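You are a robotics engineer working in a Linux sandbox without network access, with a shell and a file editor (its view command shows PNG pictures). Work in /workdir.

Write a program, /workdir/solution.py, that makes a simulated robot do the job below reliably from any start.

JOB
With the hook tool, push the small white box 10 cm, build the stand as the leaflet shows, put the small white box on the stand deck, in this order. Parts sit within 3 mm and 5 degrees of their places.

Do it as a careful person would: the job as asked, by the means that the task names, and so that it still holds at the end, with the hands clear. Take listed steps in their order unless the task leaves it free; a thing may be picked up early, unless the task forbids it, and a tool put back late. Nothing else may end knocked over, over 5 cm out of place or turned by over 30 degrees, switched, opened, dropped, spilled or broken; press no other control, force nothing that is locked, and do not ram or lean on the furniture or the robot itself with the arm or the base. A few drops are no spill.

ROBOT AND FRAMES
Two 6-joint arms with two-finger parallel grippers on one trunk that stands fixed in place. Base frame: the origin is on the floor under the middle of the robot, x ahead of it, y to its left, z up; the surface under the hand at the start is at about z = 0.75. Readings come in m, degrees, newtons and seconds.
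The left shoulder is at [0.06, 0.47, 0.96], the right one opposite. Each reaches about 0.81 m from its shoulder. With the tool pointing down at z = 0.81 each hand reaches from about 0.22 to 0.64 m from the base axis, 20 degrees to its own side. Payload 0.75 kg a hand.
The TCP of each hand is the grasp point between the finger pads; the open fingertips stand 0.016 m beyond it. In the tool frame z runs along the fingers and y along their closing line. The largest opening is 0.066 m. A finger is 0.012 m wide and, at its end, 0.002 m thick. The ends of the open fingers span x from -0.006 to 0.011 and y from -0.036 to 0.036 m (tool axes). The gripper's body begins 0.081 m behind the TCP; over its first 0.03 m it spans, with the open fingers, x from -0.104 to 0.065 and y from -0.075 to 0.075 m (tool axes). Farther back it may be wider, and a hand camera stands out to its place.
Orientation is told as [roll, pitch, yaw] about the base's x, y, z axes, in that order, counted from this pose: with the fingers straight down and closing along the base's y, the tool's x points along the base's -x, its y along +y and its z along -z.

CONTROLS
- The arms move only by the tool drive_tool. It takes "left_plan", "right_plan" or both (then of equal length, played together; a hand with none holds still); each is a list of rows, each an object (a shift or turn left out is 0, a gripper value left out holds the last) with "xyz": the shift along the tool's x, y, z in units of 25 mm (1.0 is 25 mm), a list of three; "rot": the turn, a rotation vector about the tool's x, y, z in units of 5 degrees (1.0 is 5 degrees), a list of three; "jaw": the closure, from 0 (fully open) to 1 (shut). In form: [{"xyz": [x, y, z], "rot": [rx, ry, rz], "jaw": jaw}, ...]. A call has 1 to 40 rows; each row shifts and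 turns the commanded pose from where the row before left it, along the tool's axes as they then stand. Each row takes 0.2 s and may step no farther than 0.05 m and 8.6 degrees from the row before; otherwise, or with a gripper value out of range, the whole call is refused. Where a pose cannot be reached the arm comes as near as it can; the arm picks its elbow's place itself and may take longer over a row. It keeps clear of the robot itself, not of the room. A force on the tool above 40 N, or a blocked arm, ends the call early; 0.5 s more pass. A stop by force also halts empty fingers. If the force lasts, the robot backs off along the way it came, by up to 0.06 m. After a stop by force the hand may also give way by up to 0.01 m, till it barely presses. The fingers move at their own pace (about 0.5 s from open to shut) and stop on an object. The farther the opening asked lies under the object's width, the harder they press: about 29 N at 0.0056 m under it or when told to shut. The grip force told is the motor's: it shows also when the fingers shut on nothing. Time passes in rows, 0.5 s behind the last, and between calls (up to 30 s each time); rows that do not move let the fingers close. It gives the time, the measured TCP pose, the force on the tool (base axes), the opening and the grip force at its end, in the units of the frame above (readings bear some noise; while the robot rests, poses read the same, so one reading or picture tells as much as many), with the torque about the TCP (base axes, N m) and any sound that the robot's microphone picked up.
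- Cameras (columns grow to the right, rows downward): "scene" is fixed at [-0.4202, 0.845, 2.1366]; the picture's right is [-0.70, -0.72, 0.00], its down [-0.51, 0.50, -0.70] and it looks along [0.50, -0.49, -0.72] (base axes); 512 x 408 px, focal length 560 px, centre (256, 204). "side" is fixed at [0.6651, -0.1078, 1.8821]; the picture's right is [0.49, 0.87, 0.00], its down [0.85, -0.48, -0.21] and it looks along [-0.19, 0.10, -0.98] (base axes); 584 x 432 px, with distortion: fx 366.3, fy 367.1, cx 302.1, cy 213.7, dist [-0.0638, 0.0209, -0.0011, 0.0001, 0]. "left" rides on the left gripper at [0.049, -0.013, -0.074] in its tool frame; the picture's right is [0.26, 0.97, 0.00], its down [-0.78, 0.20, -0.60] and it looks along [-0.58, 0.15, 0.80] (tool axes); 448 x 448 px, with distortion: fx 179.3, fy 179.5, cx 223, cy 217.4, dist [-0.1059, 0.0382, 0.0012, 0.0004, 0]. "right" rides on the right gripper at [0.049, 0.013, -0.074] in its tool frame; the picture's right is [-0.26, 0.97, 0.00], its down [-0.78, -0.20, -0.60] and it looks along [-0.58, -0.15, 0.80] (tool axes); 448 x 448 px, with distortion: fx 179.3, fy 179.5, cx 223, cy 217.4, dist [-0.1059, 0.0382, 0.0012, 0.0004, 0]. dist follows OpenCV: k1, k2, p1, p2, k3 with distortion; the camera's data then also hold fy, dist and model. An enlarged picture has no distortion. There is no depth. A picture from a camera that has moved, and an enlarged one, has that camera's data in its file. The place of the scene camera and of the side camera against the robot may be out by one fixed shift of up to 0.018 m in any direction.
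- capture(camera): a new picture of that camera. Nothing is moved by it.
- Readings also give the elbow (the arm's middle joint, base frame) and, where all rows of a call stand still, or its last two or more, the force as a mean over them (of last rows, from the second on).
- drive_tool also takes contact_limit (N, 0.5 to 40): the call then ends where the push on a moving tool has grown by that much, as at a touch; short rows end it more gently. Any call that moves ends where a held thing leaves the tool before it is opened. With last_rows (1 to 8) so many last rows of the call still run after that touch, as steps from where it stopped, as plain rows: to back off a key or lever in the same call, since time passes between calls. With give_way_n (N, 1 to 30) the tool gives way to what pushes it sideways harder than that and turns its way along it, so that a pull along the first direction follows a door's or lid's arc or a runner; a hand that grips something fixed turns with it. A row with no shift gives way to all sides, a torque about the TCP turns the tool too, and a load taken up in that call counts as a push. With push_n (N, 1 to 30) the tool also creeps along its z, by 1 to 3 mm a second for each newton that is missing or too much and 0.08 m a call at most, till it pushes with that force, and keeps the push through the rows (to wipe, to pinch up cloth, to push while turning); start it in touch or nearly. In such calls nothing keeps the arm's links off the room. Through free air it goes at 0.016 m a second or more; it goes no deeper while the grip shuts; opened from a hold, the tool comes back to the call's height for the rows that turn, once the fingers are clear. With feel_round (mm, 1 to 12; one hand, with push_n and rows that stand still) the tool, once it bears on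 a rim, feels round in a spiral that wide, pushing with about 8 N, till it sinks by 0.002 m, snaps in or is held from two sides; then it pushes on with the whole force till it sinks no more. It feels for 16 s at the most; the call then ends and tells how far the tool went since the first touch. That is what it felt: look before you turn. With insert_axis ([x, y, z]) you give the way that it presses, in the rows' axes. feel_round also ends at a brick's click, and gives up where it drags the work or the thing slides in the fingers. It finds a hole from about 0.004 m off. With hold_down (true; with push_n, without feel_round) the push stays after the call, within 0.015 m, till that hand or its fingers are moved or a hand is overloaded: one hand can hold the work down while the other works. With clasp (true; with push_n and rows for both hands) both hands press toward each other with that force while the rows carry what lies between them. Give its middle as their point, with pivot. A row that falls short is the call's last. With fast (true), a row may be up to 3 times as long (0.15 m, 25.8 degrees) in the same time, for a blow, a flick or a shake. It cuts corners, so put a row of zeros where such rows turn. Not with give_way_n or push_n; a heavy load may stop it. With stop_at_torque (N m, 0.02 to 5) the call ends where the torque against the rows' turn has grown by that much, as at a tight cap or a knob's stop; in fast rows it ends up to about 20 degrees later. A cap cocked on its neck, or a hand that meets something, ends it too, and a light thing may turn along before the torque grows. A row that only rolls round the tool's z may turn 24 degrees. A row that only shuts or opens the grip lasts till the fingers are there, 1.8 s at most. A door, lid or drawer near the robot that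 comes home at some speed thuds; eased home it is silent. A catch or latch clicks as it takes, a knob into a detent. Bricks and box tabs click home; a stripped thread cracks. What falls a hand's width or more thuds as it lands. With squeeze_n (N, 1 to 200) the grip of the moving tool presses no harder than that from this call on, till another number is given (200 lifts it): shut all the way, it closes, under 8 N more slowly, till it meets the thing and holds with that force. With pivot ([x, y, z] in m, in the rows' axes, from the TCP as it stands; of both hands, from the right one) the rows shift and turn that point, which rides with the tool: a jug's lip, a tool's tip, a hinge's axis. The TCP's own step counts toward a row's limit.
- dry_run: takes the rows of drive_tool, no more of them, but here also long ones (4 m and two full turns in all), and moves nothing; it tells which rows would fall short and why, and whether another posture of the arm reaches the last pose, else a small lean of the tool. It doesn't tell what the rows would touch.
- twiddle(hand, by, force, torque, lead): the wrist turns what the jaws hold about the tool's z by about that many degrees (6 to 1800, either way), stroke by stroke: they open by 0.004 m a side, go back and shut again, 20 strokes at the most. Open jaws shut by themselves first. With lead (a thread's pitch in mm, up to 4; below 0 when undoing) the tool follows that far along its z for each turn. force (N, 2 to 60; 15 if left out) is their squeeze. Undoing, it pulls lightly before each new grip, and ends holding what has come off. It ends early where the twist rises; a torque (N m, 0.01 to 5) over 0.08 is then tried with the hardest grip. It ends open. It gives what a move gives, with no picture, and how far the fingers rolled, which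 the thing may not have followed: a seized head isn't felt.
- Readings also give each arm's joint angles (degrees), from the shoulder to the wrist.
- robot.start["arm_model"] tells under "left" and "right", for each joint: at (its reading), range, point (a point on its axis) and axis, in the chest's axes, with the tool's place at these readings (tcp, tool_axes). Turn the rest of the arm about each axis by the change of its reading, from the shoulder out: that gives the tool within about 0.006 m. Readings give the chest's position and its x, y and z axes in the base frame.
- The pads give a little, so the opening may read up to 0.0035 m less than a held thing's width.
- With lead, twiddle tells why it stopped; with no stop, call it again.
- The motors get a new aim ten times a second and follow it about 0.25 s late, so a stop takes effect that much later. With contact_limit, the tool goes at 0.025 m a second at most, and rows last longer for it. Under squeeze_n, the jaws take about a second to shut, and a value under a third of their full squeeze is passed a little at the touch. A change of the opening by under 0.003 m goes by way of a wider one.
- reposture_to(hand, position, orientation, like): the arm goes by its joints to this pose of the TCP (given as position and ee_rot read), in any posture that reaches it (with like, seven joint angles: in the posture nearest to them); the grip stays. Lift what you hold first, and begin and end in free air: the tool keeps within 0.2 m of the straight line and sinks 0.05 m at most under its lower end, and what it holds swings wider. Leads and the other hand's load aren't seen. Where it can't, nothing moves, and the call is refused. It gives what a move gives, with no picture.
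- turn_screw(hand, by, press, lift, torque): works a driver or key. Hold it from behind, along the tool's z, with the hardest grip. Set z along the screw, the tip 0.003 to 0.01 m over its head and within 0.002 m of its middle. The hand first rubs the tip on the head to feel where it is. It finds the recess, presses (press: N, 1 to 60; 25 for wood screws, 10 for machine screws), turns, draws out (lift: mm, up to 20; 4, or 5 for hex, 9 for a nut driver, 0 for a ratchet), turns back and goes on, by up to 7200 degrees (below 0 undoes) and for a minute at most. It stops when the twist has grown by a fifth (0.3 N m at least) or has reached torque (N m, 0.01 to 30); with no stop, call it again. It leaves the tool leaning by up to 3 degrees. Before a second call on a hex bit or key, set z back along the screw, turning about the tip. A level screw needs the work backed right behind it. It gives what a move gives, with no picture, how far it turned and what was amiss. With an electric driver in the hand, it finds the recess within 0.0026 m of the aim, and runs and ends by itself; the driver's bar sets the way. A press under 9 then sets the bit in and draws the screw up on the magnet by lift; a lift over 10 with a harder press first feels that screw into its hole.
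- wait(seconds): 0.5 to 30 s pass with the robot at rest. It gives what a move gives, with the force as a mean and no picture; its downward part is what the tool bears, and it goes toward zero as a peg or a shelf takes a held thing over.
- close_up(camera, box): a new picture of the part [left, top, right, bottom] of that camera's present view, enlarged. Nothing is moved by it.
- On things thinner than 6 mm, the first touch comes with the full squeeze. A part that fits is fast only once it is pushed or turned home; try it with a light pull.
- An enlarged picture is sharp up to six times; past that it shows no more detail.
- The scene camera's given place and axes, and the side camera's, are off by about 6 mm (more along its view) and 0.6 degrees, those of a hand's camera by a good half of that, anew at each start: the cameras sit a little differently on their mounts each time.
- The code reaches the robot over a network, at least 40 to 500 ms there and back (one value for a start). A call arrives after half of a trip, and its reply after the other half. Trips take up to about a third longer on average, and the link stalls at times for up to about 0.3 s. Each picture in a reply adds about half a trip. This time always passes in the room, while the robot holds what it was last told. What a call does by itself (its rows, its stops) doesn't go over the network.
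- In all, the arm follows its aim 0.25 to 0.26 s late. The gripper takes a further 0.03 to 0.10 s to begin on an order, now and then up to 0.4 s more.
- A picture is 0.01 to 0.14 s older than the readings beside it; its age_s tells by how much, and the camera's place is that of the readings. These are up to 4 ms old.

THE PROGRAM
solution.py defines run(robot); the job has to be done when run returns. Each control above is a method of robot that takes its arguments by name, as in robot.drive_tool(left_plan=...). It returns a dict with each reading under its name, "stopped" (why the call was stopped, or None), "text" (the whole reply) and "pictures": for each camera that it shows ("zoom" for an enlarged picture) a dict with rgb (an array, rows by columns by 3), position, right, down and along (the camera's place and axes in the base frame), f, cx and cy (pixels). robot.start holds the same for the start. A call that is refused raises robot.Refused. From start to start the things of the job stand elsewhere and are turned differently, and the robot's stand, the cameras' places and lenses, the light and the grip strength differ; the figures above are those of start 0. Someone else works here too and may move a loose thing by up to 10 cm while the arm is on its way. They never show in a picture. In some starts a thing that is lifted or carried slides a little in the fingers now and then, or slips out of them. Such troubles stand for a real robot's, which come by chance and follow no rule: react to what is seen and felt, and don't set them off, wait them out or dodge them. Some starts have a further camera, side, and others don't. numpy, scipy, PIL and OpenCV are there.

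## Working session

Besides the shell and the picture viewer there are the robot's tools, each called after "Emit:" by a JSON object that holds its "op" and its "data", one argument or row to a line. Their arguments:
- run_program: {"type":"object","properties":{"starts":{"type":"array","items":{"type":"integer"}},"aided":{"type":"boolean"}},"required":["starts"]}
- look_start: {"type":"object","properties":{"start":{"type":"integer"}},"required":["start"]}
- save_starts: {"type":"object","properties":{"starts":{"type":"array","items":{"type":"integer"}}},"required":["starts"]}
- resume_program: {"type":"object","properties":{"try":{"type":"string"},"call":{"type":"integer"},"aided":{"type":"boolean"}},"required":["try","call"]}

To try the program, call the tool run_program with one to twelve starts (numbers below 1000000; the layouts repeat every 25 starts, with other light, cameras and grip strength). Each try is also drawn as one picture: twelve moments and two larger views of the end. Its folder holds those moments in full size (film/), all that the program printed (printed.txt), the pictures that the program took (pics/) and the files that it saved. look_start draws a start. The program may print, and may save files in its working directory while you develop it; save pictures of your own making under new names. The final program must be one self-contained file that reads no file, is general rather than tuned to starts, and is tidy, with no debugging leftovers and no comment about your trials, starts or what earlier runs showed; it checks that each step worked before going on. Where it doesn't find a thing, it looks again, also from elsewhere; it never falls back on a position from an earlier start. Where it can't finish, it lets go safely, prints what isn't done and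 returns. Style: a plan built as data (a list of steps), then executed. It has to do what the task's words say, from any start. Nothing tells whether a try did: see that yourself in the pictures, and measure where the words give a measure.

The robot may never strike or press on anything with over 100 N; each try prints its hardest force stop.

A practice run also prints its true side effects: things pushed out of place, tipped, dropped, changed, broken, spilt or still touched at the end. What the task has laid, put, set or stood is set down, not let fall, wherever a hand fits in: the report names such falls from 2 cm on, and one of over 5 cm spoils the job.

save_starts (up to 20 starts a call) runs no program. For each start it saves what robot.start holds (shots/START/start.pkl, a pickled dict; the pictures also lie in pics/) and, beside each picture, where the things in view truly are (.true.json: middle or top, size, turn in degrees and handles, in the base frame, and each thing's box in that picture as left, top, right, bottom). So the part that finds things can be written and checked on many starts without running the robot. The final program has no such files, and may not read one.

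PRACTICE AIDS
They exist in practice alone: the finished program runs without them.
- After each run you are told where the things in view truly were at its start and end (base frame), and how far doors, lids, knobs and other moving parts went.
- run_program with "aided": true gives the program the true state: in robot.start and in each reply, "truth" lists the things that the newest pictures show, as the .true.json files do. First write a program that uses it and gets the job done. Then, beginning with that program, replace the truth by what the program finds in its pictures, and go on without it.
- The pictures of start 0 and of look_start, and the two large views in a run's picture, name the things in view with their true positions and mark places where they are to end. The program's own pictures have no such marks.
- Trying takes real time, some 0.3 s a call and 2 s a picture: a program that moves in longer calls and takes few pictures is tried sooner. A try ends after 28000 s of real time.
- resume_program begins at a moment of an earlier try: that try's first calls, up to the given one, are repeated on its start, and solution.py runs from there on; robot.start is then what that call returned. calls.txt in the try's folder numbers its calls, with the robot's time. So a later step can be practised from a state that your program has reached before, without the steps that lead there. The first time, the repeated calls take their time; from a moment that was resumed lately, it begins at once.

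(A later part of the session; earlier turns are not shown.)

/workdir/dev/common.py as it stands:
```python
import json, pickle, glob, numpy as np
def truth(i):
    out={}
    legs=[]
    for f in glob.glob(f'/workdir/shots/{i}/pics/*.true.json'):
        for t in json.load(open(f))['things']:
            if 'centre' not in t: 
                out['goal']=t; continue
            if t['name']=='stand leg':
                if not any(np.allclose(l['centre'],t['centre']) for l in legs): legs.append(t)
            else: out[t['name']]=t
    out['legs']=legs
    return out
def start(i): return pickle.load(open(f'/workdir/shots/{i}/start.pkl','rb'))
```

```bash
cd /workdir; cat dev/full.py; echo ------; cat dev/fake.py | head -60; echo -----; cat dev/build.py; echo ----; cat dev/xh.py; wc -l src/*; diff -r bak/src_029 src
```

```text
def note(s): LOG.setdefault('notes',[]).append('%d %s'%(N(),s))
def tr_of(t):
    key={'base':'stand base','box':'small white box','hook':'hook tool','deck':'stand deck','leaflet':'box stand leaflet'}.get(t.name,t.name.replace(' post',' marker post'))
    C=[c for c in B[0].link.readings.get('truth') or [] if 'centre' in c and c['name'].endswith(key)]
    if not C or not t.known: return ''
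    m=place(t.pose,(.2085,.0835,0)) if t.name=='hook' else t.middle
    c=min(C,key=lambda c:length(m-c['centre'])); return 'err%s y%d t%d'%((m-c['centre'])*1e3,c['yaw'],c['tilt'])
SIX=np.array([1e3]*3+[1/DEG]*3)
_see_hold=see_hold
def see_hold(b,a):
    h=a.hold; n=len(LOG['fits']); r=_see_hold(b,a)
    note('p%d hold %s %s q%.2f w%.1f %s %s'%(len(LOG['pics'])-1,a.side[0],a.load.name,max(f['quality'] for f in LOG['fits'][n:]),a.opening*1e3,untwist(pose(-PAD)@a.hold@inverse(h)@pose(PAD))*SIX,tr_of(a.load))); return r
_seen=Thing.seen; LAST=[None]
def seen(self,*a,**k):
    LAST[0]=r=_seen(self,*a,**k); return r
Thing.seen=seen
_sight=Bench.sight
def sight(self,a,t,guess=None):
    g=t.pose if guess is None else guess; r=_sight(self,a,t,guess); f=LAST[0]
    note('p%d sight %s %s q%.2f s%.2f %s at %s d%s %s'%(len(LOG['pics'])-1,a.side[0],t.name,f.quality,f.shown,'ok' if r else 'NO',show(f.pose),(f.pose-g)[:3,3]*1e3,tr_of(t) if r else '')); return r
Bench.sight=sight
_seek=Bench.seek
def seek(self,t,spot,used):
    r=_seek(self,t,spot,used); note('p%d seek %s at %s: %d'%(len(LOG['pics'])-1,t.name,spot[:2]*1e3,len(r))); return r
Bench.seek=seek
_take=take
def take(b,a,t,g,tool):
    note('take %s %s%d leeway %.0f'%(t.name,a.side[0],(list(t.grips)+list(t.knobs)).index(g),a.leeway(tool)/DEG)); _take(b,a,t,g,tool); note('took w%.1f'%(a.opening*1e3))
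_release=release
def release(a):
    note('release %s at %s w%.1f'%(a.load.name,show(a.tool@a.hold),a.opening*1e3)); _release(a)
_settle=Arm.settle
def settle(self,goal,*a):
    n=N()
    try: _settle(self,goal,*a)
    finally: note('settle %d nudges, miss %s'%((N()-n)//2,untwist(inverse(self.tool)@goal)*SIX))
Arm.settle=settle
_press=Arm.press
def press(self,goal,force,point):
    _press(self,goal,force,point); note('press %g dz %.1f clicked %s'%(force,(self.tool-goal)[2,3]*1e3,self.link.clicked))
Arm.press=press
_sits=sits
def sits(t,home,play):
    r=_sits(t,home,play); m=cover(t.shape,t.local)-cover(t.shape,home); note('sits %s %s dz %.1f xy %.1f'%(t.name,r,abs(m[:,2]).max()*1e3,length(m[:,:2]).max()*1e3)); return r
_adjust=adjust
def adjust(b,s):
    r=_adjust(b,s); note('adjust %d misfit %.2f'%(len(s),r)); return r
_print=print
def print(*a):
    s=' '.join(map(str,a)); note(s)
    if s.startswith(('Trying','Not done','Done','  STOP','calls','pushed','##')): _print(N(),s[:200])
_attempt=attempt
def attempt(b,words,*a):
    note('== %s (%.0f s)'%(words,b.link.readings['clock']))
    LOG['states'][N()]=dict(words=words,origin=b.push_origin,arms=[(x.offsets,x.mount,x.nominal_mount,x.aim,x.lean,x.hold,x.load and b.things.index(x.load),x.load and (list(x.load.grips)+list(x.load.knobs)+[x.grip]).index(x.grip)) for x in b.arms],things=[(t.local,b.things.index(t.support) if t.support else None,t.home) for t in b.things])
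    r=_attempt(b,words,*a)
    if a[0] is push_box: print('pushed %.1f'%(length(pushed(b))*1e3))
    return r
_run=run
def run(robot):
    try: _run(robot)
    except Exception: _tb.print_exc()
    finally: save_log(); open('notes.txt','w').write('\n'.join(LOG.get('notes',[]))+'\n')
------
"""Kinematic-only run of the job on true layouts."""
import sys; sys.path.insert(0,'/workdir/dev')
import lib; from lib import *
from common import truth,start
import traceback
class Robot:
    class Refused(Exception): pass
    def __init__(s,i): s.start=start(i); s.rows=0
def setread(a,T):
    R=a.link.readings; R[a.side+'_position']=T[:3,3]; R[a.side+'_ee_rot']=Rotation.from_matrix(T[:3,:3]@DOWN).as_euler('xyz',True)
def drive(a,rows,**k):
    a.link.robot.rows+=len(rows); setread(a,a.aim)
    for r in rows:
        if 'jaw' in r: a.link.readings[a.side+'_grip_width']=a.grip.width if r['jaw']==1 else WIDEST*(1-r['jaw'])
Arm.drive=drive; Arm.lag=lambda a,j:0; Arm.strain=lambda *a:0; Arm.nudge=lambda a,g:(setattr(a,'aim',g),setread(a,g)); Arm.anchor=lambda a:1
Bench.sight=lambda *a:True
def ch(b,a): a.load.pose=a.tool@a.hold; return True
lib.see_hold=ch; lib.sits=lambda *a:True; Arm.press=lambda a,*k:setattr(a.link,'clicked',True); lib.print=lambda *a:0
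TIP=[0]
def tpd(box):
    if TIP[0]: TIP[0]-=1; return box.pose@spin(np.random.randint(4)*np.pi/2)
lib.tipped=tpd
def make(i):
    T=truth(i); b=Bench(Robot(i))
    b.base.pose=tp(T['stand base']); b.box.pose=tp(T['small white box']); b.hook.pose=tp(T['hook tool'],0)@pose((-.2085,-.0835,0)); b.deck.pose=tp(T['stand deck'],-.016)
    for l,t in zip(b.legs,T['legs']): l.pose=tp(t)
    for c,p in b.posts.items():
        t=T.get(c+' marker post',dict(centre=[.3,-.5+.05*len(c),.77],yaw=0,foot_top_z=[.75],tilt=0)); p.pose=tp(t)
        if t['tilt']>60: p.pose=flat(*t['centre'][:2],float(__import__('os').environ.get('LY',50))*DEG,.758)@pose(axes=turn(90*DEG*Y))@pose(-p.centre)
    b.trays[0].pose=tp(T['leg tray']); b.trays[1].pose=tp(T['deck tray']) if 'deck tray' in T else flat(.38,-.36,-np.pi/2)
    h=b.hook.pose; b.leaflet.pose=tp(T['box stand leaflet'])@pose((0,-.094,0)) if 'box stand leaflet' in T else flat(.68,place(h,(.44,0,0))[1]-.26,-np.pi/2)
    for t in b.things: t.home=t.pose
    return b
def paint(im,b,things,col):
    P=lambda p:tuple(map(int,(190-p[1]*280,280-p[0]*280)))
    for t in things:
        for q in cover(t.shape,t.pose) if isinstance(t,Thing) else cover(*t): cv2.circle(im,P(q),max(1,int(q[3]*280)),col,-1)
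def desc(a,g):
    return '%s%d'%(a.side[0],(list(a.load.grips)+list(a.load.knobs)).index(g))
if __name__=='__main__':
  for i in map(int,sys.argv[1:]):
    b=make(i); im=np.full((240,380,3),255,np.uint8); paint(im,b,b.things,(200,200,200)); out=[]; t0=time.time()
    def tk(b,a,t,g,tool,f=take): f(b,a,t,g,tool); out.append('%s:%s/%d'%(t.name[:4],desc(a,g),a.leeway(a.tool)/DEG))
    def rl(a,f=release): out[-1]+='>%d'%(a.leeway(a.tool)/DEG); f(a)
    def bs(b,h,f=best_stroke):
        r=f(b,h); o=b.box.pose[:3,3]
        if len(h)==1 and b.holder(b.hook):
            s=r[1]; w=unit((s[3]-s[1])[:3,3]); paint(im,b,[(HOOK,s[1])],(255,180,120)); b.next=flat(*(o)[:2],bearing(w))
        return r
    def st(a,*k,f=Arm.settle if not hasattr(Arm,'_s') else Arm._s):
        Arm._s=f; f(a,*k)
        if getattr(b,"next",None) is not None: b.box.pose=b.next; b.next=None
    lib.take,lib.release,lib.best_stroke,Arm.settle=tk,rl,bs,st
    try:
        clear_hands(b); push_box(b); paint(im,b,[b.box],(0,0,255)); lay_hook(b); paint(im,b,[b.hook],(0,160,0)); draw_base(b); paint(im,b,[b.base],(0,0,0))
        paint(im,b,b.posts.values(),(255,0,255))
        for k in range(4): fit_leg(b,k)
        fit_deck(b)
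        for c in PINS: fit_post(b,c)
        check_deck(b); put_box(b); return_hook(b); clear_hands(b)
-----
import sys,glob
s=''.join(open(f).read() for f in sorted(glob.glob('/workdir/src/*.py')))
for f in sys.argv[1:]: s+=open('/workdir/dev/'+f+'.py').read()
compile(s,'solution.py','exec'); open('/workdir/solution.py','w').write(s); print(len(s.split('\n')),'lines')
----

# practice: let the hook fall once, to see the recovery
_sweep=sweep; _DROP=[1]
def sweep(bench,arm,before,*a):
    if _DROP[0]:
        _DROP[0]-=1; arm.glide(shifted(before,0.08*Z)); print('## drop'); arm.open_to(WIDEST); arm.link.call('wait',seconds=1); arm.shut(200); raise Failed('dropped')
    _sweep(bench,arm,before,*a)
def relook(b):
    for t in [b.base,*b.legs]: b.look(t)
PLAN=PLAN[:5]+[('relook',relook),PLAN[-1]]
  115 src/10_geometry.py
  217 src/20_solids.py
  120 src/30_pictures.py
   78 src/40_shapes.py
   60 src/45_seek.py
  252 src/50_arm.py
  175 src/55_things.py
  239 src/60_bench.py
   67 src/65_calibrate.py
  346 src/70_handle.py
  307 src/80_job.py
   81 src/90_run.py
 2057 total
diff -r bak/src_029/30_pictures.py src/30_pictures.py
114c114
<         for reach in (0.006, 0.002):
---
>         for reach in (0.018, 0.006, 0.002) if doubt[2] > 0.02 else (0.006, 0.002):
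diff -r bak/src_029/55_things.py src/55_things.py
146c146,147
<         middle, doubt = place(guess, self.centre), np.maximum(self.doubt, FALLEN) if self.fallen else self.doubt
---
>         middle = place(guess, self.centre)
>         doubt = np.maximum(self.doubt, FALLEN).clip(self.radius / 8) if self.fallen else self.doubt
diff -r bak/src_029/60_bench.py src/60_bench.py
162,163c162,163
<     def sight(self, arm, thing, guess=None):
<         """Fit a thing in an enlarged picture from where the arm stands; tells whether it is there."""
---
>     def sight(self, arm, thing, guess=None, span=0.0):
>         """Fit a thing in an enlarged picture from where the arm stands; tells whether it is there or within a span."""
165,167c165,168
<         picture = arm.picture(surround(thing.shape, guess, 0.015))
<         held = [(arm.load.shape, arm.tool @ arm.hold)] if arm.load else []
<         found = thing.seen(guess, picture, self.bodies(arm, [thing]) + held)
---
>         picture = arm.picture(surround(thing.shape, guess, 0.015 + span))
>         bodies = self.bodies(arm, [thing]) + ([(arm.load.shape, arm.tool @ arm.hold)] if arm.load else [])
>         starts = [guess] + (guesses(thing.shape, thing.stances, picture, thing.middle, span, 6) if span else [])
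>         found = max((thing.seen(start, picture, bodies) for start in starts), key=lambda found: found.quality)
182c183
<     def view(self, thing, guess, used):
---
>     def view(self, thing, guess, used, span=0.0):
186c187
<                 and self.sight(arm, thing, guess))
---
>                 and self.sight(arm, thing, guess, span))
196c197
<         bodies, areas, poses = self.bodies(arm, [thing]), self.ledges(thing, spot) + [(spot, span)], []
---
>         bodies, areas, hopes = self.bodies(arm, [thing]), self.areas(thing, spot, span), []
203,206c204,206
<             best = max(fits, key=lambda found: found.quality, default=Fit(None))
<             if best.quality > (0.42 if thing.colour else 0.55):
<                 poses.append(thing.unspun(best.pose))
<         return poses
---
>             hopes.append(max(fits, key=lambda found: found.quality, default=Fit(None)))
>         hopes.sort(key=lambda found: -found.quality)
>         return [thing.unspun(found.pose) for found in hopes if found.quality > (0.42 if thing.colour else 0.55)]
208,211c208,213
<     def ledges(self, thing, spot):
<         """The middles and spans of the raised surfaces near a spot on which a small thing may have fallen."""
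<         return [(place(each.pose, top * Z), 0.06) for each, top in ((self.deck, DECK_TOP), (self.base, BASE_TOP))
<                 if thing.home is not None and thing.radius < 0.06 and each.known and length(each.middle - spot) < 0.2]
---
>     def areas(self, thing, spot, span):
>         """The middles and spans of where a thing may rest near a spot: on the table or on top of other things."""
>         if thing.radius > 0.06:
>             return [(spot + height * Z, span) for height in ((0, 0.035, 0.07) if thing.fallen else (0,))]
>         tops = [place(each.pose, top * Z) for each, top in ((self.deck, DECK_TOP), (self.base, BASE_TOP)) if each.known]
>         return [(top, 0.06) for top in tops if thing.home is not None and length(top - spot) < 0.2] + [(spot, span)]
diff -r bak/src_029/80_job.py src/80_job.py
101c101
<     """Lower the hook behind the box and push through poses of the tool; a look at the box sets the last bit."""
---
>     """Lower the hook behind the box and push through poses of the tool; the last bit goes by a look at the box."""
103c103
<     way, rest = unit(travel), min(0.016, length(travel) / 3)
---
>     way, rest = unit(travel), min(0.02, length(travel) / 3)
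109,110c109,110
<     if any(bench.sight(arm, box, box.pose @ spin(yaw * DEG)) for yaw in (0, 15, -15, 30, -30, 45)):
<         rest = np.clip(PUSH - length(pushed(bench)), 0, 0.03)
---
>     if bench.sight(arm, box, span=0.03) or bench.view(box, box.pose, [], span=0.03):
>         rest = np.clip(PUSH - length(pushed(bench)), 0, 0.04)
112a113
>     bench.park(bench.other(arm))
```

```bash
cd /workdir; sed -i 's/def sight(self,a,t,guess=None):/def sight(self,a,t,guess=None,span=0.0):/; s/r=_sight(self,a,t,guess); f=LAST\[0\]/r=_sight(self,a,t,guess,span); f=LAST[0]/' dev/full.py; sed -i 's/Bench.sight=lambda \*a:True/Bench.sight=lambda *a,**k:True/' dev/fake.py; grep -n "def sight" -A2 dev/full.py; cat src/55_things.py src/60_bench.py
```

```text
19:def sight(self,a,t,guess=None,span=0.0):
20-    g=t.pose if guess is None else guess; r=_sight(self,a,t,guess,span); f=LAST[0]
21-    note('p%d sight %s %s q%.2f s%.2f %s at %s d%s %s'%(len(LOG['pics'])-1,a.side[0],t.name,f.quality,f.shown,'ok' if r else 'NO',show(f.pose),(f.pose-g)[:3,3]*1e3,tr_of(t) if r else '')); return r


# ---------------------------------------------------------------- things and how they are gripped

RESTING = (0.01, 0.01, 0.0005, 0.003, 0.003, 0.1)
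LARGE = (0.01, 0.01, 0.002, 0.015, 0.015, 0.1)
STANDING = (0.01, 0.01, 0.003, 0.04, 0.04, 0.1)
LOOSE = (0.015, 0.015, 0.015, 0.08, 0.08, 0.1)
FALLEN = (0.012, 0.012, 0.005, 0.15, 0.15, 0.12)
ROUND = 24
PAD = np.array([0.003, 0, 0.008])


@dataclass(eq=False)
class Grip:
    """The tool's pose in a thing's frame, the opening on the way there and when holding, and a sideways entry."""
    tool: np.ndarray
    opening: float
    width: float
    cost: float = 0.0
    entry: float = 0.0


def pinch(point, axes, *more):
    return Grip(pose(point - axes @ PAD, axes), *more)


def rod_grips(height, width, *others):
    """Steep grips suit a standing rod; flat ones, with the fingertips and also at other heights, suit a lying one."""
    steep = [pinch(height * Z, attitude(0, tilt * DEG), 0.036, width, abs(tilt - 24) / 100)
             for tilt in (25, 10, -10, 40)]
    return steep + [pinch(at * Z - 0.0035 * axes[:, 2], axes, 0.028, width, 0.8 + 20 * abs(at - height))
                    for at in (height, *others) for tilt in (55, -55, 90, -90) for axes in [attitude(0, tilt * DEG)]]


def knob_grips(knobs, height, width):
    """Grips on round knobs, by which a thing can be drawn over the table."""
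    return [pinch(np.r_[at, height], attitude(yaw * DEG, tilt * DEG), width + 0.024, width, tilt / 200)
            for at in knobs for yaw in range(0, 360, 20) for tilt in (10, 25, 40)]


def edge_grip(tilt, depth, cost):
    """A grip on the box, which is wider than the fingertips open but fits in farther up the fingers.

    They cross the upright edges of its front face a depth below the top; the more aslant, the less they squeeze it out.
    """
    side = np.sign(tilt)
    axes = attitude((1 - side) * 90 * DEG, tilt * DEG)
    crossing = axes @ (0.0025 + 0.0123 * side, 0, -0.004)
    return Grip(pose((BOX_SIDE / 2, 0, BOX_SIDE - depth) - crossing, axes), WIDEST, 0.058, cost, -0.024 * side)


BOX_GRIPS = [edge_grip(-30, 0.032, 0), edge_grip(-40, 0.028, 0.1), edge_grip(-20, 0.032, 0.3),
             edge_grip(25, 0.026, 0.9), edge_grip(-10, 0.032, 1.2)]
DECK_GRIPS = [pinch(HANDLE - 0.011 * Z, attitude(yaw * DEG, tilt * DEG, roll * DEG), 0.032, 0.009,
                    abs(tilt) / 200 + abs(roll) / 40)
              for yaw in (0, 180) for tilt in (-30, -15, 0, 15, 30) for roll in (-7, 0, 7)]
HOOK_GRIPS = [pinch(0.155 * X - (0.007 - abs(roll) * 0.00023) * axes[:, 2], axes, 0.06 - abs(roll) * 0.00034, 0.038,
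                    abs(roll) / 120 + abs(tilt) / 200)
              for yaw in (0, 180) for tilt in (-25, -12, 0, 12, 25) for roll in (-24, -12, 0, 12, 24)
              for axes in [attitude(yaw * DEG, tilt * DEG, roll * DEG)]]
HOOK_KNOBS = ([pinch(0.05 * Y, attitude(90 * DEG, tilt * DEG), 0.064, 0.045, tilt / 200) for tilt in (18, 30, 42)]
              + [replace(grip, tool=shifted(grip.tool, along * X), cost=grip.cost + 5)
                 for along in (0.12, 0.24) for grip in HOOK_GRIPS[2::5]])


@dataclass(eq=False)
class Thing:
    """A thing: where the search for it begins, its symmetry, how it may rest and, once seen, where it is."""
    name: str
    shape: list
    near: tuple
    fold: int
    doubt: tuple = RESTING
    grips: list = ()
    lift: float = 0.0
    squeeze: float = 200
    colour: str = None
    knobs: list = ()
    support: "Thing" = None
    local: np.ndarray = None
    home: np.ndarray = None
    facing: tuple = (1, 0, 0)
    fallen: bool = False
    picture: Picture = None

    @property
    def known(self):
        return self.local is not None and (self.support is None or self.support.known)

    @property
    def pose(self):
        return self.local if self.support is None else self.support.pose @ self.local

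    @pose.setter
    def pose(self, frame):
        self.local = frame if self.support is None else inverse(self.support.pose) @ frame

    def stands_on(self, other):
        return self.support is not None and (self.support is other or self.support.stands_on(other))

    def rest_on(self, support):
        frame, self.support = self.pose, support
        self.pose = frame

    def lose(self):
        if self.known:
            self.facing = self.pose[:3, 0]
        self.near, self.support, self.local = self.middle[:2], None, None

    @property
    def centre(self):
        points = balls_of(*self.shape)[:, :3]
        return (points.min(0) + points.max(0)) / 2

    @property
    def radius(self):
        return length(balls_of(*self.shape)[:, :3] - self.centre).max()

    @property
    def middle(self):
        return place(self.pose, self.centre) if self.known else np.r_[self.near, TABLE]

    @property
    def slant(self):
        """How far from straight above it is seen best."""
        return (42 if self.fold == ROUND else 25) * DEG

    @property
    def spins(self):
        return [spin(2 * np.pi * index / self.fold) for index in range(self.fold)]

    @property
    def stances(self):
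        """The poses in which it can rest, each with the order of its symmetry about the vertical."""
        if self.fold == ROUND:
            return [(pose(self.lift * Z), np.inf), (pose(0.011 * Z, turn(90 * DEG * Y)), 1)]
        return [(pose(self.lift * Z), self.fold)]

    def unspun(self, frame):
        """Of the poses that look like a given one, the one that is turned least from how it last stood."""
        return max((frame @ turning for turning in self.spins), key=lambda each: each[:3, 0] @ self.facing)

    def seen(self, guess, picture, bodies, **options):
        """Fit it near a guess; if it has fallen it may lean on something, and a rod that lies is tried end for end."""
        middle = place(guess, self.centre)
        doubt = np.maximum(self.doubt, FALLEN).clip(self.radius / 8) if self.fallen else self.doubt
        starts = [guess] + [turned(guess, np.pi * Z, middle)] * int(self.fold == ROUND and guess[2, 2] < 0.5)
        fits = [refit(self.shape, start, doubt, picture, pose(middle), bodies, **options) for start in starts]
        for found in fits:
            found.quality *= min(1, found.shown / (0.2 if self.known else 0.4)) * self.has_colour(found.pose, picture)
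        return max(fits, key=lambda found: found.quality)

    def has_colour(self, frame, picture):
        """Whether a picture shows the colour that it would have at a pose."""
        if not self.colour:
            return True
        low = place(frame, np.outer(np.linspace(0.002, 0.012, 6), Z))
        face = low + 0.007 * unit(np.cross(frame[:3, 2], np.cross(picture.eye - low, frame[:3, 2])))
        logs = np.median(np.log(picture.colours(picture.pixels(face)) + 12), 0)
        hues = {name: logs @ hue for name, hue in HUES.items()}
        return max(hues, key=hues.get) == self.colour and hues[self.colour] > 0.12


def tipped(box):
    """Read the tag on the box's upper face. If that isn't the lid, returns the box's pose with x toward the lid."""
    cells = [(x, y, BOX_SIDE) for x, y in itertools.product(np.linspace(0.0085, -0.0085, 4), repeat=2)]
    matches = []
    for tag, turning in itertools.product(BOX_TAGS, box.spins):
        points = place(box.pose @ turning, cells)
        greys = box.picture.colours(box.picture.pixels(points)).mean(1)
        agree = (greys > (greys.min() + greys.max()) / 2) == [bit == "1" for bit in f"{tag:016b}"]
        matches.append((np.sum(agree | ~box.picture.shows(points)), tag, box.pose @ turning))
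    count, tag, frame = max(matches, key=lambda match: match[0])
    return frame if count >= 14 and tag != BOX_TAGS[0] else None


# ---------------------------------------------------------------- the bench: free ways and looks

SURE, LIKELY = 0.62, 0.5
OVER_GEAR = TABLE + 0.09
TRUNK = [block((0.06, -0.6, 0.775), (0.186, 0.6, 0.837))] + [upright((0.06, y), 0.8, 1.0, 0.09) for y in (-0.47, 0.47)]
FIRST_JOINTS = [(0,) * 6, (1, 0, 0, 0, 0, 0), (0, 1, 1, 1, 1, 1), (1, 1, 1, 0, 0, 0), (0, 0, 0, 1, 1, 1)]
SPOTS = [np.array([x, y, TABLE]) for x in (0.27, 0.5, 0.73) for y in (-0.5, -0.25, 0, 0.25, 0.5)]


class Bench:
    """The two arms and all that is known of the things on the table."""

    def __init__(self, robot):
        self.link = Link(robot)
        self.arms = self.left, self.right = Arm(self.link, "left"), Arm(self.link, "right")
        self.base = Thing("base", BASE, (0.45, 0.04), 2, knobs=knob_grips(SOCKETS, SOCKET_TOP - 0.004, 0.021))
        self.box = Thing("box", BOX, (0.66, 0.3), 4, RESTING, BOX_GRIPS, squeeze=11)
        self.hook = Thing("hook", HOOK, (0.7, 0.28), 1, LARGE, HOOK_GRIPS, 0.021, knobs=HOOK_KNOBS)
        self.deck = Thing("deck", DECK, (0.48, -0.3), 1, LOOSE, DECK_GRIPS, 0.01,
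                          knobs=knob_grips(PINS.values(), PIN_TOP + 0.001, 0.005))
        self.legs = [Thing("leg", LEG, (0.4, 0.4), ROUND, STANDING, rod_grips(0.047, 0.0166, 0.062, 0.028), 0.005)
                     for _ in SOCKETS]
        self.posts = {colour: Thing(f"{colour} post", post_shape(colour), (0.32, -0.24), ROUND, STANDING,
                                    rod_grips(body - 0.004, 0.0148, body + 0.013), 0.002, colour=colour)
                      for colour, body in POST_BODIES.items()}
        self.trays = [Thing("tray", LEG_TRAY, (0.38, 0.38), 2), Thing("tray", TRAY, (0.38, -0.38), 2)]
        self.leaflet = Thing("leaflet", LEAFLET, (0.72, -0.24), 1, LARGE)
        self.things = [self.base, self.trays[0], *self.legs, self.box, self.hook,
                       self.leaflet, self.deck, self.trays[1], *self.posts.values()]
        self.push_origin = None

    @property
    def floor(self):
        """The height over which the hands travel; it lies higher while some thing could be anywhere."""
        return TABLE if all(thing.known for thing in self.things) else OVER_GEAR

    @property
    def field(self):
        """Two corners of the part of the table that the job's things take up; beyond lie its edge and other gear."""
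        points = np.vstack([cover(thing.shape, thing.home)[:, :2] for thing in self.things])
        return points.min(0) - (0, 0.02), points.max(0) + 0.04

    def headroom(self, balls):
        """How far each set of balls is from the gear that may stand beyond the field."""
        low, high = self.field
        inside = np.minimum(balls[..., 1] - low[1], (high - balls[..., :2]).min(-1))
        return np.maximum(balls[..., 2] - balls[..., 3] - OVER_GEAR, inside + 0.02).min(-1)

    def other(self, arm):
        return self.right if arm is self.left else self.left

    def holder(self, thing):
        return next((arm for arm in self.arms if arm.load is thing), None)

    def bodies(self, arm, apart=()):
        """What is in the way of an arm and of its camera."""
        other = self.other(arm)
        if other.load:
            other.load.pose = other.tool @ other.hold
        bodies = [(thing.shape, thing.pose) for thing in self.things
                  if thing.known and thing not in (arm.load, *apart) and not thing.stands_on(arm.load)]
        berth = [Balls(other.balls(other.joints) + (0, 0, 0, 0.025))] * (other not in apart)
        return bodies + [([solid], pose()) for solid in TRUNK + berth]

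    def gaps(self, arm, path, apart=(), opening=None, floor=TABLE):
        """The gaps from an arm and its load to each body, the table and other gear, at each set of joint angles."""
        balls, gear = np.array([arm.balls(joints, opening) for joints in path]), np.full(len(path), np.inf)
        if arm.load and arm.load not in apart:
            load = np.array([cover(arm.load.shape, arm.forward(joints) @ arm.hold) for joints in path])
            balls, gear = np.hstack([balls, load]), self.headroom(load)
        return np.c_[gaps_to(balls, self.bodies(arm, apart)), (balls[..., 2] - balls[..., 3]).min(1) - floor, gear]

    def room(self, thing, frames, apart=()):
        """The gap from a thing to the nearest other thing or to the border of the field, at each of some poses."""
        bodies = [(other.shape, other.pose) for other in self.things
                  if other.known and other not in (thing, *apart) and not other.stands_on(thing)]
        balls = np.array([cover(thing.shape, frame) for frame in frames])
        gaps, (low, high) = gaps_to(balls, bodies + [(TRUNK, pose(0.01 * X))]), self.field
        return np.c_[gaps, balls[..., :2].mean(1) - low, high - (balls[..., :2] + balls[..., 3:]).max(1)].min(1)

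    def route(self, arm, tool):
        """A path of the joints to a pose, as high over the things as it takes to clear them; None if there is none.

        Where the direct ones are tight, the waist or the wrist turns before or after the other joints.
        """
        ends, routes = (arm.joints, arm.backward(tool)), []
        for first, height in itertools.product(FIRST_JOINTS, (0, 0.87, 0.92, 0.97, 1.03, 1.12)):
            up, over = (arm.raised(joints, height) for joints in ends)
            corners = np.array([ends[0], up, np.where(first, over, up), over, ends[1]])
            marks = np.r_[0, np.cumsum(length(np.diff(corners, axis=0) * (1, 1, 0.8, 0.5, 0.5, 0.5)) + 1e-9)]
            gone = marks[-1] * eased(2 + int(marks[-1] / (2.8 * DEG if arm.load else 4.2 * DEG)))
            path = np.array([np.interp(gone, marks, column) for column in corners.T]).T
            gaps = self.gaps(arm, path, floor=self.floor).min(1)
            wanted = np.minimum(0.03, min(gaps[0], gaps[-1], 0.02) - 0.003 + 0.1 * np.minimum(gone, marks[-1] - gone))
            routes.append(((gaps - wanted).min(), gaps.min(), path))
            if routes[-1][0] > 0:
                break
        _, gap, path = max(routes, key=lambda route: route[0])
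        return path if gap > min(0.003, gaps[0] - 0.001) else None

    def go(self, arm, tool, detour=True):
        """Move a hand to a pose by a free way, if need be by way of its parking place."""
        path = self.route(arm, tool)
        if path is None and detour:
            self.park(arm)
            path = self.route(arm, tool)
        if path is None:
            raise Failed(f"the {arm.side} arm has no free way")
        arm.trim = np.zeros(3)
        arm.follow(path)
        arm.anchor()

    def park(self, arm):
        """Take a hand out of the way, without tilting its load."""
        axes = turn(-arm.joints[0] * Z) @ arm.tool[:3, :3] if arm.load else attitude(0, 10 * DEG)
        rest = pose(np.array([0.36 if arm.load else 0.27, 0.46 * arm.sign, 1.04]) + HAND * axes[:, 2] * (1, 1, 0), axes)
        if length(arm.tool[:3, 3] - rest[:3, 3]) > 0.06:
            self.go(arm, rest, detour=False)

    def viewpoints(self, arm, point, reach):
        """Joint angles at which the camera faces a point from a distance, with room round the hand."""
        tools = []
        for yaw, tilt, roll in itertools.product(range(-90, 91, 30), range(-15, 61, 15), (-25, 0, 25)):
            axes = attitude(bearing(point - arm.shoulder) + yaw * DEG, tilt * DEG, roll * DEG)
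            sight = arm.mount[:3, 3] + reach * unit(np.array([-0.15, 0.1 * arm.sign, 1]))
            tools.append(pose(point - axes @ sight, axes))
        views = [arm.backward(tool) for tool in tools if arm.leeway(tool) > 4 * DEG]
        gaps = self.gaps(arm, views, floor=self.floor).min(1) if views else []
        return [view for view, gap in zip(views, gaps) if gap > 0.025]

    def face(self, arm, points, reach, slant, apart, used):
        """Bring a camera to where it sees most of some points, from about a distance and a slant.

        It shuns the directions of the eyes in used, and adds its own. Tells whether there is such a place.
        """
        middle, bodies = points.mean(0), self.bodies(arm, apart)
        points = points[::1 + len(points) // 40]
        views = []
        for farther in (0, 0.06, 0.12, 0.2, 0.3, 0.4):
            if len(views) < 25:
                views += self.viewpoints(arm, middle, reach + farther)
        if not views:
            return False
        tools = [arm.forward(view) for view in views]
        eyes = np.array([place(tool, arm.mount[:3, 3]) for tool in tools])
        costs = (abs(np.arccos(unit(eyes - middle)[:, 2]) - slant) + 2 * length(eyes - middle)
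                 + 0.12 * length(views - arm.joints)
                 + sum(0.6 * (unit(eyes - middle) @ unit(eye - middle) > np.cos(25 * DEG)) for eye in used))
        blinds = finger_blinds(arm.opening)
        ranked = sorted(np.argsort(costs)[:25],
                        key=lambda k: costs[k] + 2.5 * hidden(points, eyes[k], bodies + [(blinds, tools[k])]).mean())
        for index in ranked:
            if self.route(arm, tools[index]) is not None:
                if length(views[index] - arm.joints) > 3 * DEG:
                    self.go(arm, tools[index])
                used.append(eyes[index])
                return True
        return False

    def sight(self, arm, thing, guess=None, span=0.0):
        """Fit a thing in an enlarged picture from where the arm stands; tells whether it is there or within a span."""
        guess = thing.pose if guess is None else guess
        picture = arm.picture(surround(thing.shape, guess, 0.015 + span))
        bodies = self.bodies(arm, [thing]) + ([(arm.load.shape, arm.tool @ arm.hold)] if arm.load else [])
        starts = [guess] + (guesses(thing.shape, thing.stances, picture, thing.middle, span, 6) if span else [])
        found = max((thing.seen(start, picture, bodies) for start in starts), key=lambda found: found.quality)
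        moved = length(place(found.pose, thing.centre) - place(guess, thing.centre))
        there = found.quality >= (SURE if moved > 0.003 or not thing.known else LIKELY)
        if there:
            thing.pose, thing.picture = found.pose, picture
        return there

    def looker(self, point):
        """The free arm that is nearer to a point; the other one makes way, unless it has a load."""
        arm = min(self.arms, key=lambda arm: length(point - arm.shoulder) + 0.3 * length(point - arm.tool[:3, 3])
                  + bool(arm.load))
        if not self.other(arm).load:
            self.park(self.other(arm))
        return arm

    def view(self, thing, guess, used, span=0.0):
        """Go and see whether a thing is about at a pose."""
        arm = self.looker(place(guess, thing.centre))
        return (self.face(arm, cover(thing.shape, guess)[:, :3], 0.16 + thing.radius, thing.slant, [thing], used)
                and self.sight(arm, thing, guess, span))

    def seek(self, thing, spot, used):
        """Go and search round a spot; returns the poses at which a thing seems to be."""
        arm, span = self.looker(spot), 0.15
        ring = spot + span * np.array([heading(angle * DEG) for angle in range(0, 360, 30)])
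        disc = np.vstack([ring, (ring + spot) / 2])
        if not self.face(arm, disc, 0.3 + thing.radius / 2, thing.slant, self.things, used):
            return []
        picture = arm.picture(np.vstack([ring + (ring - spot) * 4 * thing.radius, ring + thing.radius * Z]))
        bodies, areas, hopes = self.bodies(arm, [thing]), self.areas(thing, spot, span), []
        twins = [body for body in bodies if body[0] is thing.shape]
        for (middle, reach), (stance, fold) in itertools.product(areas, thing.stances):
            stances = [(shifted(stance, (middle[2] - TABLE) * Z), fold)]
            fits = [thing.seen(guess, picture, bodies, tries=1)
                    for guess in guesses(thing.shape, stances, picture, middle, reach, 8)
                    if all(distance(place(guess, thing.centre), *twin) > 0.005 for twin in twins)]
            hopes.append(max(fits, key=lambda found: found.quality, default=Fit(None)))
        hopes.sort(key=lambda found: -found.quality)
        return [thing.unspun(found.pose) for found in hopes if found.quality > (0.42 if thing.colour else 0.55)]

    def areas(self, thing, spot, span):
        """The middles and spans of where a thing may rest near a spot: on the table or on top of other things."""
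        if thing.radius > 0.06:
            return [(spot + height * Z, span) for height in ((0, 0.035, 0.07) if thing.fallen else (0,))]
        tops = [place(each.pose, top * Z) for each, top in ((self.deck, DECK_TOP), (self.base, BASE_TOP)) if each.known]
        return [(top, 0.06) for top in tops if thing.home is not None and length(top - spot) < 0.2] + [(spot, span)]

    def confirm(self, thing):
        """See whether a thing is still about where it was: past a load, else from one or two sides."""
        used = []
        return thing.known and (any(self.sight(arm, thing) for arm in self.arms if arm.load)
                                or any(self.view(thing, thing.pose, used) for _ in range(2)))

    def look(self, thing):
        """Bring a thing's pose up to date: look where it was, then round there, then all over the table."""
        if self.confirm(thing):
            return
        if thing.support:
            self.look(thing.support)
            if self.confirm(thing):
                return
        last, used = np.r_[thing.middle[:2], TABLE], []
        thing.lose()
        for arm in self.arms:
            if arm.load:
                self.park(arm)
        spots = [last] + sorted(SPOTS, key=lambda spot: length(spot - last))
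        for index, spot in enumerate(spots[:10] + spots):
            thing.fallen |= index >= 10 and bool(thing.grips)
            if any(self.view(thing, guess, used[-1:]) for guess in self.seek(thing, spot, used)):
                return
        raise Failed(f"the {thing.name} is nowhere to be seen")
```

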